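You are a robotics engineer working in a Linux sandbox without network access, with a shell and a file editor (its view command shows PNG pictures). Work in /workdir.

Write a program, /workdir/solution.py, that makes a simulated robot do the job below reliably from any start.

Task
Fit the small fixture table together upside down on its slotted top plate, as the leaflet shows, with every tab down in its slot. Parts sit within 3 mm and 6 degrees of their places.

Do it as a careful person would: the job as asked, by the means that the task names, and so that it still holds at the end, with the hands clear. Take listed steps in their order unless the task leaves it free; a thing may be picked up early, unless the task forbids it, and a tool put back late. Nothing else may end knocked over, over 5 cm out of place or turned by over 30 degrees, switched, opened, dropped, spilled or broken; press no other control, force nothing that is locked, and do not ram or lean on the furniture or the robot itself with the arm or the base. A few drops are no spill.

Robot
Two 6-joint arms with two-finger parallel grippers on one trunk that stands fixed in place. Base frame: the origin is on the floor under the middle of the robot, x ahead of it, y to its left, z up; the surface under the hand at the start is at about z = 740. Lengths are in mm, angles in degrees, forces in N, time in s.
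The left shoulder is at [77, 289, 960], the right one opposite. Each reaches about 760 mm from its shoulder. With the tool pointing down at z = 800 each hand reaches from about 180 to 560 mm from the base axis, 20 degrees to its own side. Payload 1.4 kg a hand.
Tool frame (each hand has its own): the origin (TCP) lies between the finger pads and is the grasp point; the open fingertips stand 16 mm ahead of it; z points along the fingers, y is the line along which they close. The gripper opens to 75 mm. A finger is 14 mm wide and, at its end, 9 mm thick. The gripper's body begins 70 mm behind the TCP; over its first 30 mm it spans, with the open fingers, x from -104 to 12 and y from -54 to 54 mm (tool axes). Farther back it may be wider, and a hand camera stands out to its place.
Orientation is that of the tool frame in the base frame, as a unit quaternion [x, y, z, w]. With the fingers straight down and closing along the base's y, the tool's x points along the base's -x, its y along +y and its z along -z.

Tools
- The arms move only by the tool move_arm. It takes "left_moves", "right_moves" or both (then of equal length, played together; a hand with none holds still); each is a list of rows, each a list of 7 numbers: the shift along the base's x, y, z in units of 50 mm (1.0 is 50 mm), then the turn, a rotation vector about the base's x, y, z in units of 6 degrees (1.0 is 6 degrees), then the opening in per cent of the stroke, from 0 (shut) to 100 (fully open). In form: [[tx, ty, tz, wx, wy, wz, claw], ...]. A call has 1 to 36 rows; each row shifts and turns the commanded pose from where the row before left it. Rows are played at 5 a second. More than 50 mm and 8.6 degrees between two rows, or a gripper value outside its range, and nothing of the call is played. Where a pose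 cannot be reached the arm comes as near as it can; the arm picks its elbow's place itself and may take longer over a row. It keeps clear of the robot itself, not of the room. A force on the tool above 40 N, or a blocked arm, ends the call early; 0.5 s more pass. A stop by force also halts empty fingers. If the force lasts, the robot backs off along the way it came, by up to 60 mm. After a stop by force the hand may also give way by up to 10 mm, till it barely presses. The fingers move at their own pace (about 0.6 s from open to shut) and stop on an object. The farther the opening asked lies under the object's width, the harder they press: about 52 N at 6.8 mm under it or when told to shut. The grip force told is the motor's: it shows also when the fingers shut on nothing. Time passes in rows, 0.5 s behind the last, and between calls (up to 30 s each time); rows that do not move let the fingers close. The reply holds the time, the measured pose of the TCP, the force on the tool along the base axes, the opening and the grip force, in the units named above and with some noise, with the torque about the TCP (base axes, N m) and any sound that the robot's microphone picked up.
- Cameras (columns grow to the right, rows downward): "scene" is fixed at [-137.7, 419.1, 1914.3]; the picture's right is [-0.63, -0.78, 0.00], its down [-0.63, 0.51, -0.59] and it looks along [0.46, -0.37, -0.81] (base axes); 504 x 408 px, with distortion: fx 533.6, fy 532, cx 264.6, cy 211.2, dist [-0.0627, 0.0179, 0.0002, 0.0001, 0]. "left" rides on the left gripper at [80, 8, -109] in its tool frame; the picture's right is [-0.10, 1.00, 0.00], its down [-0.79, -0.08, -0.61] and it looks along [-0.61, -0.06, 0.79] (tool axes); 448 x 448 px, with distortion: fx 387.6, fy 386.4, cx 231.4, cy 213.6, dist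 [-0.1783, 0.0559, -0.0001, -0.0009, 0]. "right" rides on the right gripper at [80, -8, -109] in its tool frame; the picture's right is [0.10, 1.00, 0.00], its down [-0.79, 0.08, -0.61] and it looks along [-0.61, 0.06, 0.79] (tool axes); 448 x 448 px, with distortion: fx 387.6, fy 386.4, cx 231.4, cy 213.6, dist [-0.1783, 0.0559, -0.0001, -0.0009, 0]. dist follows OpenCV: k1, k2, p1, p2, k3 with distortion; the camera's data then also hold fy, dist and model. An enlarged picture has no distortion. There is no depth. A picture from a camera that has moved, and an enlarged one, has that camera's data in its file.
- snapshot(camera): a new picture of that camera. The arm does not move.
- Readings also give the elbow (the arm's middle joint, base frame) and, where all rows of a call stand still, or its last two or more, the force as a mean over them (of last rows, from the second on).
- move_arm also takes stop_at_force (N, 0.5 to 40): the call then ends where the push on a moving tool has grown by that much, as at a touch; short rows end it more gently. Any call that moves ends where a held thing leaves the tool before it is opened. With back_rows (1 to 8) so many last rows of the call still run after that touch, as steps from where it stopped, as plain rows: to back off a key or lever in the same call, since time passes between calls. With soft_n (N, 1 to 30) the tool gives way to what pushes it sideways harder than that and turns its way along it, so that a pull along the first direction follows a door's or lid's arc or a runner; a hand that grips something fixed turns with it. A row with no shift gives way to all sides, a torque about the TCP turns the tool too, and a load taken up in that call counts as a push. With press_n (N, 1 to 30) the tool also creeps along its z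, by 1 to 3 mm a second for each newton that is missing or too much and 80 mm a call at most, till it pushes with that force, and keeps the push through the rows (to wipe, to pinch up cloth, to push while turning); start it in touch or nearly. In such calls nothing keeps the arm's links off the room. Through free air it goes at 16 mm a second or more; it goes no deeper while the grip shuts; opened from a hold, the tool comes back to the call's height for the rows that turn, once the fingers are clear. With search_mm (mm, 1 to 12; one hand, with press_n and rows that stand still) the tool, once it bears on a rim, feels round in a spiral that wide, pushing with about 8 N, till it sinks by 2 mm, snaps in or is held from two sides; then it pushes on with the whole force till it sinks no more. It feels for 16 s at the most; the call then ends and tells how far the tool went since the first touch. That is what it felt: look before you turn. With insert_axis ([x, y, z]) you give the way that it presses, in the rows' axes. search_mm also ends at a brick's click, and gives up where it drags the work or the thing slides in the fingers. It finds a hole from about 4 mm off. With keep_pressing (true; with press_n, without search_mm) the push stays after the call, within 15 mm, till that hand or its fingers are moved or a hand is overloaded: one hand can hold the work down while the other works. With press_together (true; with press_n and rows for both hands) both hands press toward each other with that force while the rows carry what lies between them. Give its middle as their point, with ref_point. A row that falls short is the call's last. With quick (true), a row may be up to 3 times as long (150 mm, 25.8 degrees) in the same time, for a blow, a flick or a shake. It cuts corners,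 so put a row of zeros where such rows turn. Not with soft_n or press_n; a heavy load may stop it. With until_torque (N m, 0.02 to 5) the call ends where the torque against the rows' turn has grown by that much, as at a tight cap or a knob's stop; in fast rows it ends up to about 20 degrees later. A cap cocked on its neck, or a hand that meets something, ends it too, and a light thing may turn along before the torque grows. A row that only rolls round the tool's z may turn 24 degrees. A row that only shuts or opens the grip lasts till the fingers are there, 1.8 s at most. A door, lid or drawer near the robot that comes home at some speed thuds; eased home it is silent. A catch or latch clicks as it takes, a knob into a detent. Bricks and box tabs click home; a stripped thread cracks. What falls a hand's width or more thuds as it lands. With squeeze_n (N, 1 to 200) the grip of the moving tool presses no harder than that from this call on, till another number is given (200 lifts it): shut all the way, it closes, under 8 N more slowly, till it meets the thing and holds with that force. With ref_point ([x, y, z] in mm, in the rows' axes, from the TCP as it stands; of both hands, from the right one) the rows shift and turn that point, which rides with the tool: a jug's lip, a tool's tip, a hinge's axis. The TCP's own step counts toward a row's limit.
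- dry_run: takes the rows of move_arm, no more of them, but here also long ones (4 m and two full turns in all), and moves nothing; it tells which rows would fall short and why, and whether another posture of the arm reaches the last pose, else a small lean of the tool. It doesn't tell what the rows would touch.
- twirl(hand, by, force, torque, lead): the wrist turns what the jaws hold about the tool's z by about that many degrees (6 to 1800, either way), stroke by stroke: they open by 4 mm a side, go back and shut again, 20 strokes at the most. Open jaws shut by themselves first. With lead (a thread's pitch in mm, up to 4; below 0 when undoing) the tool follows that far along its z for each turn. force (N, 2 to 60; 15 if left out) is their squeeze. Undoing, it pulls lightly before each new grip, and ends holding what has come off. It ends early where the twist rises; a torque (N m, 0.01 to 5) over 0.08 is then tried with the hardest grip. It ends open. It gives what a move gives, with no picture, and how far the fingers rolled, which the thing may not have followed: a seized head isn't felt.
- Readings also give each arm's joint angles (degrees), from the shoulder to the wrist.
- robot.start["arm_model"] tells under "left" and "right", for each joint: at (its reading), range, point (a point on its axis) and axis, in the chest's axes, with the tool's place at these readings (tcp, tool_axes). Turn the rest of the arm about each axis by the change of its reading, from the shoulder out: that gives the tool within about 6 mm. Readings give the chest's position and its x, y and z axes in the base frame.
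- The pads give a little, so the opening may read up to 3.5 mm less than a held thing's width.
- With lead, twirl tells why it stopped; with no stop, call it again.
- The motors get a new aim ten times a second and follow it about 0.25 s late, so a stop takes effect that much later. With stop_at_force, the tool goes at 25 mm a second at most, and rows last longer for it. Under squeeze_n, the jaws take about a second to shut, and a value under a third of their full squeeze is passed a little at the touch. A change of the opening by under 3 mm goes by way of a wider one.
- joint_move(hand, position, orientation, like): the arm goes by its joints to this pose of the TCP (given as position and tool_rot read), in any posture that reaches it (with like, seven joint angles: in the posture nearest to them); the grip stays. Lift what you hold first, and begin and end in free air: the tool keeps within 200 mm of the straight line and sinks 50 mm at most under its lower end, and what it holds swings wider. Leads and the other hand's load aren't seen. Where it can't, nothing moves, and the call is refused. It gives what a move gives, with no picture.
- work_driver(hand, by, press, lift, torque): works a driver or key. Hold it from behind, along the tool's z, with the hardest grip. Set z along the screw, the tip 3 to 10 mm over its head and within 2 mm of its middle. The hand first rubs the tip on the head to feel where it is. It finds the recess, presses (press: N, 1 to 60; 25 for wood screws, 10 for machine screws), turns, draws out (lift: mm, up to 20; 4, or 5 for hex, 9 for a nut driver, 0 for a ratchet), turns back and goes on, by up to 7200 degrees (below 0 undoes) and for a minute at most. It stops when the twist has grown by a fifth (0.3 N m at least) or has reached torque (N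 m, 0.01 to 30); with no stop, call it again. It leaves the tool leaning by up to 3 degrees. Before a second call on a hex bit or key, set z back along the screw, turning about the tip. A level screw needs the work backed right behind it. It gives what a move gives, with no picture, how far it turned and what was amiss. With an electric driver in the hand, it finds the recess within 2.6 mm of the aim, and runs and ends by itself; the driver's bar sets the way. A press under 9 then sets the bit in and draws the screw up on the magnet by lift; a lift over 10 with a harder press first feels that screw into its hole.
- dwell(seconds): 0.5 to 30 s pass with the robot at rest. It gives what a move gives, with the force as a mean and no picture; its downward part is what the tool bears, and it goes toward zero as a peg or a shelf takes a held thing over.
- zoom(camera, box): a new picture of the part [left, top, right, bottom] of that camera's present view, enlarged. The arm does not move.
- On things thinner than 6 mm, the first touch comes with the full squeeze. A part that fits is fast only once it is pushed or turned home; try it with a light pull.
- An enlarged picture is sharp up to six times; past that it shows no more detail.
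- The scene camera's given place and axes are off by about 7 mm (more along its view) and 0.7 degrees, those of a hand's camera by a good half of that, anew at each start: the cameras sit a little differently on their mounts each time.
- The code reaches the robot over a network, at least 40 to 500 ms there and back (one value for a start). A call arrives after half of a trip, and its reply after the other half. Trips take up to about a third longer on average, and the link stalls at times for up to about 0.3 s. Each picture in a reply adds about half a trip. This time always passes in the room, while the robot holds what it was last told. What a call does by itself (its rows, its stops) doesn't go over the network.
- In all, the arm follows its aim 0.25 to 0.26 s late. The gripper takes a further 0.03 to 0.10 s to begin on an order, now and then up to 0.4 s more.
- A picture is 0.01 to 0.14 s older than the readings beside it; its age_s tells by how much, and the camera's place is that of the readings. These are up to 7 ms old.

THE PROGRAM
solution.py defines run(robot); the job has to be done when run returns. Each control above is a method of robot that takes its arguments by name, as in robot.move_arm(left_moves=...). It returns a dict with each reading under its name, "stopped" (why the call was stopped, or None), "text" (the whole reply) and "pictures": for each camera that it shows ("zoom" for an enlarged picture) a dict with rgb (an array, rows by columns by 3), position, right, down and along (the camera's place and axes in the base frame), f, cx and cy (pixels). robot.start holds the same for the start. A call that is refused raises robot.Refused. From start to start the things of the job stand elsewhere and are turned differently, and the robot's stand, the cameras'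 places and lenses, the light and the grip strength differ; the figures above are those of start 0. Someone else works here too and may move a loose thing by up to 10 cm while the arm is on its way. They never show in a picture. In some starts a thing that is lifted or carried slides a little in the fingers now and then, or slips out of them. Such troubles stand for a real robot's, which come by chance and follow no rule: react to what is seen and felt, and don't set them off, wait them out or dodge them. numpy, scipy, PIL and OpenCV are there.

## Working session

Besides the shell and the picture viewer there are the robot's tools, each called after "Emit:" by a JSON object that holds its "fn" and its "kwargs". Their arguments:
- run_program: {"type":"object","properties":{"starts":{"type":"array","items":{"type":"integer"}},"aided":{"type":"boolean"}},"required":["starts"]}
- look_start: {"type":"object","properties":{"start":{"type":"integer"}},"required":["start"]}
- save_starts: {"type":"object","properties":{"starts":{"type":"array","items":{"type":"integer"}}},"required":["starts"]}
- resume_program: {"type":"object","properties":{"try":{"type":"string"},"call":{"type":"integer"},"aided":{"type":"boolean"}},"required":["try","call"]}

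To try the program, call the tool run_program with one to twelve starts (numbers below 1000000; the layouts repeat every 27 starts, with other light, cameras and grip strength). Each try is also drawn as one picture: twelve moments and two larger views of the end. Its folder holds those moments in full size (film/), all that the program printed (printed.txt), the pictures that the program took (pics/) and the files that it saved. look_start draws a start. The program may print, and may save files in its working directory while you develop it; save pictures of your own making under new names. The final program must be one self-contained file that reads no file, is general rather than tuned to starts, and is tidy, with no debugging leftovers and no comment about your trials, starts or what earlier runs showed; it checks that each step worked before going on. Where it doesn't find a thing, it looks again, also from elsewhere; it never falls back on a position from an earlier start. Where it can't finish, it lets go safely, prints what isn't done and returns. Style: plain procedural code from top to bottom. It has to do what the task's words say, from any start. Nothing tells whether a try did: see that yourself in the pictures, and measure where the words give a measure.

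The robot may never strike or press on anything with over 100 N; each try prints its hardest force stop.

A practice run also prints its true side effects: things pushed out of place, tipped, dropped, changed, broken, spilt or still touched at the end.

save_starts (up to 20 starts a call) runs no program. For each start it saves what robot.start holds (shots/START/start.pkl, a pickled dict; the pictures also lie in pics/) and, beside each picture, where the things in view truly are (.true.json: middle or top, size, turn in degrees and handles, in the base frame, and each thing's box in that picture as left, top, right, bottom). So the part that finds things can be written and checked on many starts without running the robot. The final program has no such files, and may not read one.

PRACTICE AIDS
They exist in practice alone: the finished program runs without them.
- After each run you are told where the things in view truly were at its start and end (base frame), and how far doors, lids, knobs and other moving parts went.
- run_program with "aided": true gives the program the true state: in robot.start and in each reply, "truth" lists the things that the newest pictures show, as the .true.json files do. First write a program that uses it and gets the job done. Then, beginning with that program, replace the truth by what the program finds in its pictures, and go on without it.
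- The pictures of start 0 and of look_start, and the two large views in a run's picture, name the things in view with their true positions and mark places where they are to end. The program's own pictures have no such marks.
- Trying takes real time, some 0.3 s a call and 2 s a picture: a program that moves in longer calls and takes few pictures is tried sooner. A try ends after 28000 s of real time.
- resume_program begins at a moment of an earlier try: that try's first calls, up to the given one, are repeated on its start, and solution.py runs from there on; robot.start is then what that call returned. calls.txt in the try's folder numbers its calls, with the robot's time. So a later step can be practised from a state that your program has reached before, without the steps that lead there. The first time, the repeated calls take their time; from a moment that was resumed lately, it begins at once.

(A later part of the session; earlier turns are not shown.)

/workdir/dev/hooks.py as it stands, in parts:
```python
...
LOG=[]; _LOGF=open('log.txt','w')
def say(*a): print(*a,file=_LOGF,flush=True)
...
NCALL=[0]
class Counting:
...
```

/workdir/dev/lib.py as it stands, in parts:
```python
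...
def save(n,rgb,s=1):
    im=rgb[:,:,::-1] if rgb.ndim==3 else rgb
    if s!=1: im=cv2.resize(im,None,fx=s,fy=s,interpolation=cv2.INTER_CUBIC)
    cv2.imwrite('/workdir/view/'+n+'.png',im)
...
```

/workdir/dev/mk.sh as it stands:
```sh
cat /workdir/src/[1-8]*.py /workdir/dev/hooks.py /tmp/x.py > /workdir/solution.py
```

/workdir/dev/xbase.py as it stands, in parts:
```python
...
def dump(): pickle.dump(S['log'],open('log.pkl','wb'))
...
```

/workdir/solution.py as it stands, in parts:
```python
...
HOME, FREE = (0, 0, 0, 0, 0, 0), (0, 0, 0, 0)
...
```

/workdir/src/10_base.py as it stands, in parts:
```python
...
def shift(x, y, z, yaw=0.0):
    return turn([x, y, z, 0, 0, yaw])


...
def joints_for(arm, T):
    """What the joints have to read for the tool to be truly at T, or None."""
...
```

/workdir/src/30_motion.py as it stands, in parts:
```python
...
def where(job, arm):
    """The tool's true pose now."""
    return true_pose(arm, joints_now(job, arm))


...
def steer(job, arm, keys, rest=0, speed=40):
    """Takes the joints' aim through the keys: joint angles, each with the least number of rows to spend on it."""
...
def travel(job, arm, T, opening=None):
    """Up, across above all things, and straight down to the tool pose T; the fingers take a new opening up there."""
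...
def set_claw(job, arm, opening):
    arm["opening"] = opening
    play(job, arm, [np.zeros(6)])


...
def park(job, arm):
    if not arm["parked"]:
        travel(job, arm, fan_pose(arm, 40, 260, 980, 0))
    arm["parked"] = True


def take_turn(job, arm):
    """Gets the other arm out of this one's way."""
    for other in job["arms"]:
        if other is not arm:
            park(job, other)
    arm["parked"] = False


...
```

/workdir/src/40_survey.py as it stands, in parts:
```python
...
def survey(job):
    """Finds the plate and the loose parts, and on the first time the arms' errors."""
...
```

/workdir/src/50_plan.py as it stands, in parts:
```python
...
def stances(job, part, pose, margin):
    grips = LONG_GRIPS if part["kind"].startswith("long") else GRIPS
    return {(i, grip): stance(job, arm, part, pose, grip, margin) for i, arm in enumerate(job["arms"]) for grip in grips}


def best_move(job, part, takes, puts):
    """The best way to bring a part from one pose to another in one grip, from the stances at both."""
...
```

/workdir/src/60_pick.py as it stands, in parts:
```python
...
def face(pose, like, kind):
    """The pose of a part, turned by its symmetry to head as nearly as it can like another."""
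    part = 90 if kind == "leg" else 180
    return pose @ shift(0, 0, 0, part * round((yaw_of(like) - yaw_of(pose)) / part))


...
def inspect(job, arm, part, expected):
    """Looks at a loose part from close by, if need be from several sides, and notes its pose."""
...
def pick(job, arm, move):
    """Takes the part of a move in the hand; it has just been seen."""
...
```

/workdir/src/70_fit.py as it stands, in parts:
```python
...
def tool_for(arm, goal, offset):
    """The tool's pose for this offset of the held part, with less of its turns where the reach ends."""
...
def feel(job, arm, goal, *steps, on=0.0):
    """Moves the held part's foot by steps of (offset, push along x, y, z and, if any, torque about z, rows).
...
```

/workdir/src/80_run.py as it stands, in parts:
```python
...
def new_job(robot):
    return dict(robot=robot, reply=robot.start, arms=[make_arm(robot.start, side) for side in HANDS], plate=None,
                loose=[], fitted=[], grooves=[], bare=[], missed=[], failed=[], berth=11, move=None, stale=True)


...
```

View /workdir/view/a.png

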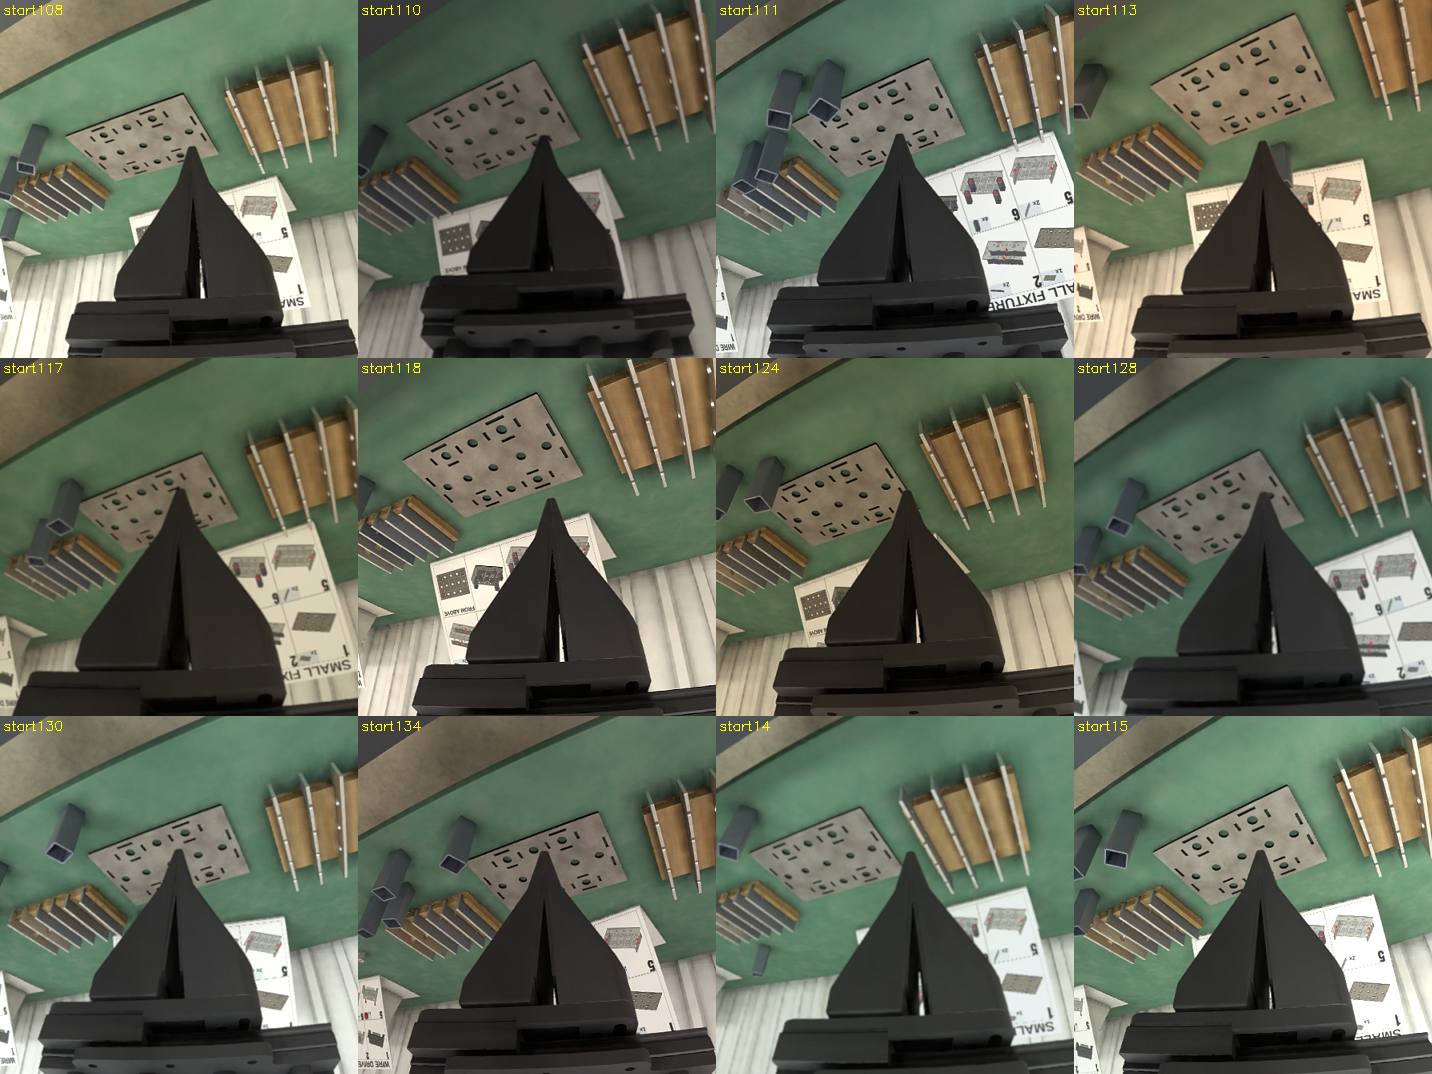

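```bash
cd /workdir; cat > dev/x_drop.py <<'E'
def drop(job,kind,index,where_,lean):
    parts=sorted([p for p in job['loose'] if p['kind']==kind],key=lambda p:abs(p['pose'][1,3]-job['plate'][1,3])); part=parts[index]
    st=stances(job,part,part['pose'],0); move=best_move(job,part,st,st); arm=move['arm']
    take_turn(job,arm); inspect(job,arm,part,move['source']); pick(job,arm,move)
    if where_ is None: goal=part['pose']; off=(0,-5*np.sign(lean),18,lean,0,0); feel(job,arm,goal,((0,0,20,0,0,0),FREE,4),(off,FREE,3),(off,FREE,2))
    else:
        goal=face(where_,part['pose'],kind); travel(job,arm,tool_for(arm,goal,(0,0,25,lean,0,0)))
    arm['held']=None; set_claw(job,arm,24); steer(job,arm,[(joints_for(arm,shift(0,0,60)@where(job,arm)),4)])
def run(robot):
    job=new_job(Counting(robot))
    try:
        survey(job); P=job['plate']; k=int(round(P[0,3]/50))%3, int(round(P[1,3]/50)); say(k)
        px,py=P[:2,3]
        if px<410: drop(job,'long rib',1,None,-10); drop(job,'cross rib',1,None,10)
        elif px>470: drop(job,'long rib',0,None,10); drop(job,'short apron',0,None,-10)
        elif py>100: drop(job,'long apron',0,shift(px-88,py,782,70),-12); drop(job,'cross rib',2,None,-10)
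        else: drop(job,'long rib',0,None,-10); drop(job,'cross rib',0,shift(px+10,py-30,782,30),12)
        job['stale']=True
        for arm in job['arms']: park(job,arm)
        os.makedirs('states',exist_ok=True); save(job,'states/%d'%NCALL[0]); say('---- call',NCALL[0])
        say('survey from',len(LOG)); survey(job)
        for p in job['loose']: say(p['kind'],p['pose'][:2,3].round())
    finally:
        save(job); dump()
E
cp dev/x_drop.py /tmp/x.py; sh dev/mk.sh
```

```text
(no output)
```

Emit:
{"fn": "run_program", "kwargs": {"starts": [2,9,3,12]}}

```text
start 2: the program ran to its end; ended at 288 s after 159 calls; force stops 0; side effects: none; picture: runs/043_start2/film.png
truly, at the start (base frame, mm): long rib middle [404.0, 307.0, 767.0], turned 0.0 degrees; long rib middle [404.0, 261.0, 767.0], turned 0.0 degrees; cross rib middle [444.0, -125.0, 767.0], turned 0.0 degrees; cross rib middle [444.0, -165.0, 767.0], turned 0.0 degrees; cross rib middle [444.0, -205.0, 767.0], turned 0.0 degrees; cross rib middle [444.0, -245.0, 767.0], turned 0.0 degrees; long apron middle [404.0, 399.0, 767.0], turned 0.0 degrees; long apron middle [404.0, 353.0, 767.0], turned 0.0 degrees; short apron middle [444.0, -285.0, 767.0], turned 0.0 degrees; short apron middle [444.0, -325.0, 767.0], turned 0.0 degrees; square leg middle [350.0, -408.0, 785.0], turned -42.0 degrees; square leg middle [296.0, -135.0, 785.0], turned -79.0 degrees; square leg middle [243.0, -203.0, 785.0], turned -157.0 degrees; square leg middle [320.0, -349.0, 785.0], turned 165.0 degrees; drive roll middle [309.0, -575.0, 746.0], turned -90.0 degrees; pressure arm middle [396.0, -600.0, 754.0], turned -86.0 degrees
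truly, at the end (base frame, mm): long rib middle [405.0, 326.0, 764.0], turned 0.0 degrees; long rib middle [404.0, 261.0, 767.0], turned 0.0 degrees; cross rib middle [444.0, -125.0, 767.0], turned 0.0 degrees; cross rib middle [444.0, -165.0, 767.0], turned 0.0 degrees; cross rib middle [444.0, -205.0, 767.0], turned 0.0 degrees; cross rib middle [444.0, -245.0, 767.0], turned 0.0 degrees; long apron middle [404.0, 399.0, 767.0], turned 0.0 degrees; long apron middle [404.0, 353.0, 767.0], turned 0.0 degrees; short apron middle [444.0, -285.0, 767.0], turned 0.0 degrees; short apron middle [444.0, -325.0, 767.0], turned 0.0 degrees; square leg middle [350.0, -408.0, 785.0], turned -42.0 degrees; square leg middle [296.0, -135.0, 785.0], turned -79.0 degrees; square leg middle [243.0, -203.0, 785.0], turned -157.0 degrees; square leg middle [320.0, -349.0, 785.0], turned 165.0 degrees; drive roll middle [309.0, -575.0, 746.0], turned -90.0 degrees; slotted top plate middle [389.0, 60.0, 743.0], turned -90.0 degrees

start 9: the program ran to its end; ended at 333 s after 159 calls; force stops 0; side effects: none; picture: runs/043_start9/film.png
truly, at the start (base frame, mm): long rib middle [504.0, 307.0, 767.0], turned 0.0 degrees; long rib middle [504.0, 261.0, 767.0], turned 0.0 degrees; cross rib middle [544.0, -125.0, 767.0], turned 0.0 degrees; cross rib middle [544.0, -165.0, 767.0], turned 0.0 degrees; cross rib middle [544.0, -205.0, 767.0], turned 0.0 degrees; cross rib middle [544.0, -245.0, 767.0], turned 0.0 degrees; long apron middle [504.0, 399.0, 767.0], turned 0.0 degrees; long apron middle [504.0, 353.0, 767.0], turned 0.0 degrees; short apron middle [544.0, -285.0, 767.0], turned 0.0 degrees; short apron middle [544.0, -325.0, 767.0],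 turned 0.0 degrees; square leg middle [423.0, -155.0, 785.0], turned 143.0 degrees; square leg middle [335.0, -299.0, 785.0], turned -117.0 degrees; square leg middle [369.0, -42.0, 785.0], turned 95.0 degrees; square leg middle [413.0, -364.0, 785.0], turned -135.0 degrees; drive roll middle [409.0, -575.0, 746.0], turned -90.0 degrees; drive roll middle [409.0, -655.0, 746.0], turned -90.0 degrees
truly, at the end (base frame, mm): long rib middle [504.0, 307.0, 767.0], turned 0.0 degrees; long rib middle [499.0, 223.0, 742.0], turned 0.0 degrees; cross rib middle [544.0, -125.0, 767.0], turned 0.0 degrees; cross rib middle [544.0, -165.0, 767.0], turned 0.0 degrees; cross rib middle [544.0, -205.0, 767.0], turned 0.0 degrees; cross rib middle [544.0, -245.0, 767.0], turned 0.0 degrees; long apron middle [504.0, 399.0, 767.0], turned 0.0 degrees; long apron middle [504.0, 353.0, 767.0], turned 0.0 degrees; short apron middle [545.0, -269.0, 764.0], turned -1.0 degrees; short apron middle [544.0, -325.0, 767.0], turned 0.0 degrees; square leg middle [423.0, -155.0, 785.0], turned 143.0 degrees; square leg middle [335.0, -299.0, 785.0], turned -117.0 degrees; square leg middle [369.0, -42.0, 785.0], turned 95.0 degrees; square leg middle [413.0, -364.0, 785.0], turned -135.0 degrees; slotted top plate middle [489.0, 60.0, 743.0], turned -90.0 degrees; drive roll middle [409.0, -575.0, 746.0], turned -90.0 degrees

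start 3: the program ran to its end; ended at 308 s after 159 calls; force stops 0; side effects: none; picture: runs/043_start3/film.png
truly, at the start (base frame, mm): long rib middle [454.0, 357.0, 767.0], turned 0.0 degrees; long rib middle [454.0, 311.0, 767.0], turned 0.0 degrees; cross rib middle [494.0, -75.0, 767.0], turned 0.0 degrees; cross rib middle [494.0, -115.0, 767.0], turned 0.0 degrees; cross rib middle [494.0, -155.0, 767.0], turned 0.0 degrees; cross rib middle [494.0, -195.0, 767.0], turned 0.0 degrees; long apron middle [454.0, 449.0, 767.0], turned 0.0 degrees; long apron middle [454.0, 403.0, 767.0], turned 0.0 degrees; short apron middle [494.0, -235.0, 767.0], turned 0.0 degrees; short apron middle [494.0, -275.0, 767.0], turned 0.0 degrees; square leg middle [369.0, -117.0, 785.0], turned 4.0 degrees; square leg middle [307.0, 100.0, 785.0], turned -69.0 degrees; square leg middle [289.0, 41.0, 785.0], turned -138.0 degrees; square leg middle [368.0, -62.0, 785.0], turned 28.0 degrees; drive roll middle [359.0, -525.0, 746.0], turned -90.0 degrees; slotted top plate middle [439.0, 110.0, 743.0], turned -90.0 degrees
truly, at the end (base frame, mm): long rib middle [454.0, 357.0, 767.0], turned 0.0 degrees; long rib middle [454.0, 311.0, 767.0], turned 0.0 degrees; cross rib middle [494.0, -75.0, 767.0], turned 0.0 degrees; cross rib middle [494.0, -114.0, 767.0], turned 0.0 degrees; cross rib middle [494.0, -138.0, 764.0], turned 0.0 degrees; cross rib middle [494.0, -195.0, 767.0], turned 0.0 degrees; long apron middle [454.0, 449.0, 767.0], turned 0.0 degrees; long apron middle [381.0, 95.0, 748.0], turned 65.0 degrees; short apron middle [494.0, -235.0, 767.0], turned 0.0 degrees; short apron middle [494.0, -275.0, 767.0], turned 0.0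 degrees; square leg middle [369.0, -117.0, 785.0], turned 4.0 degrees; square leg middle [306.0, 100.0, 785.0], turned -70.0 degrees; square leg middle [289.0, 41.0, 785.0], turned -138.0 degrees; square leg middle [368.0, -62.0, 785.0], turned 28.0 degrees; slotted top plate middle [439.0, 110.0, 743.0], turned -90.0 degrees; drive roll middle [359.0, -525.0, 746.0], turned -90.0 degrees

start 12: the program ran to its end; ended at 330 s after 159 calls; force stops 0; side effects: none; picture: runs/043_start12/film.png
truly, at the start (base frame, mm): long rib middle [454.0, 307.0, 767.0], turned 0.0 degrees; long rib middle [454.0, 261.0, 767.0], turned 0.0 degrees; cross rib middle [494.0, -125.0, 767.0], turned 0.0 degrees; cross rib middle [494.0, -165.0, 767.0], turned 0.0 degrees; cross rib middle [494.0, -205.0, 767.0], turned 0.0 degrees; cross rib middle [494.0, -245.0, 767.0], turned 0.0 degrees; long apron middle [454.0, 399.0, 767.0], turned 0.0 degrees; long apron middle [454.0, 353.0, 767.0], turned 0.0 degrees; short apron middle [494.0, -285.0, 767.0], turned 0.0 degrees; short apron middle [494.0, -325.0, 767.0], turned 0.0 degrees; square leg middle [600.0, 16.0, 785.0], turned 60.0 degrees; square leg middle [351.0, -346.0, 785.0], turned 0.0 degrees; drive roll middle [359.0, -575.0, 746.0], turned -90.0 degrees; pressure arm middle [446.0, -600.0, 754.0], turned -86.0 degrees; slotted top plate middle [439.0, 60.0, 743.0], turned -90.0 degrees; drive roll middle [359.0, -655.0, 746.0], turned -90.0 degrees
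truly, at the end (base frame, mm): long rib middle [454.0, 307.0, 767.0], turned 0.0 degrees; long rib middle [454.0, 282.0, 764.0], turned 0.0 degrees; cross rib middle [462.0, 10.0, 748.0], turned 30.0 degrees; cross rib middle [494.0, -165.0, 767.0], turned 0.0 degrees; cross rib middle [494.0, -205.0, 767.0], turned 0.0 degrees; cross rib middle [494.0, -245.0, 767.0], turned 0.0 degrees; long apron middle [454.0, 399.0, 767.0], turned 0.0 degrees; long apron middle [454.0, 353.0, 767.0], turned 0.0 degrees; short apron middle [494.0, -285.0, 767.0], turned 0.0 degrees; short apron middle [494.0, -325.0, 767.0], turned 0.0 degrees; square leg middle [600.0, 16.0, 785.0], turned 60.0 degrees; square leg middle [351.0, -346.0, 785.0], turned 0.0 degrees; slotted top plate middle [439.0, 60.0, 743.0], turned -90.0 degrees; drive roll middle [359.0, -575.0, 746.0], turned -90.0 degrees; drive roll middle [359.0, -655.0, 746.0], turned -90.0 degrees; pressure arm middle [446.0, -600.0, 754.0], turned -86.0 degrees
```

```bash
cd /workdir; ls; wc -l src/*.py; cat dev/mk.sh; cat dev/x_full.py; cat dev/hooks.py
```

```text
dev
log.txt
old
pics
runs
shots
solution.py
src
start0
view
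  222 src/10_base.py
  205 src/20_vision.py
  249 src/25_find.py
  180 src/30_motion.py
  181 src/40_survey.py
  149 src/50_plan.py
  148 src/60_pick.py
  235 src/70_fit.py
  161 src/80_run.py
 1730 total
cat /workdir/src/[1-8]*.py /workdir/dev/hooks.py /tmp/x.py > /workdir/solution.py
def run(robot):
    job=new_job(Counting(robot))
    try: work(job)
    finally:
        save(job); dump()


# ======== dev hooks
import pickle,time
np.set_printoptions(precision=2,suppress=True,linewidth=170)
LOG=[]; _LOGF=open('log.txt','w')
def say(*a): print(*a,file=_LOGF,flush=True)
def things(r):
    th=r.get('truth') or []; return th['things'] if isinstance(th,dict) else th
_look=look
def look(job,arm):
    pic=_look(job,arm); pic['side']=arm['side']; pic['n']=len(LOG); pic['t']=job['reply']['t']; pic['opening']=opening_now(job,arm)
    LOG.append(dict({k:v for k,v in pic.items() if k not in('colours','slopes','hidden')},errors=arm['errors'].copy(),held=arm['held'] and dict(arm['held'])))
    return pic
def save(job,name='state'):
    pickle.dump({k:v for k,v in job.items() if k not in('robot','reply','pics')},open(name+'.pkl','wb'))
def dump(): pickle.dump(LOG,open('log.pkl','wb'))
def load(robot,f):
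    job=pickle.load(open(f,'rb')); job.update(robot=robot,reply=robot.start); return job
def NOTE(job,tag,pic,T,model,*a):
    say('%6.1f'%job['reply']['t'],tag,('#%d'%pic['n'] if pic else ''),*[np.round(x,1) if isinstance(x,np.ndarray) else x for x in a])
    if pic is not None: LOG[pic['n']].setdefault('marks',[]).append((tag,project(pic,carry(T,model[:,:3]))))
NCALL=[0]
class Counting:
    def __init__(s,r): s.r=r; s.start=r.start; s.Refused=r.Refused
    def __getattr__(s,k):
        def f(**o): NCALL[0]+=1; return getattr(s.r,k)(**o)
        return f
_carry_out=carry_out
def carry_out(job,move):
    os.makedirs('states',exist_ok=True); save(job,'states/%d'%NCALL[0]); say('---- call',NCALL[0]); return _carry_out(job,move)
import os
```

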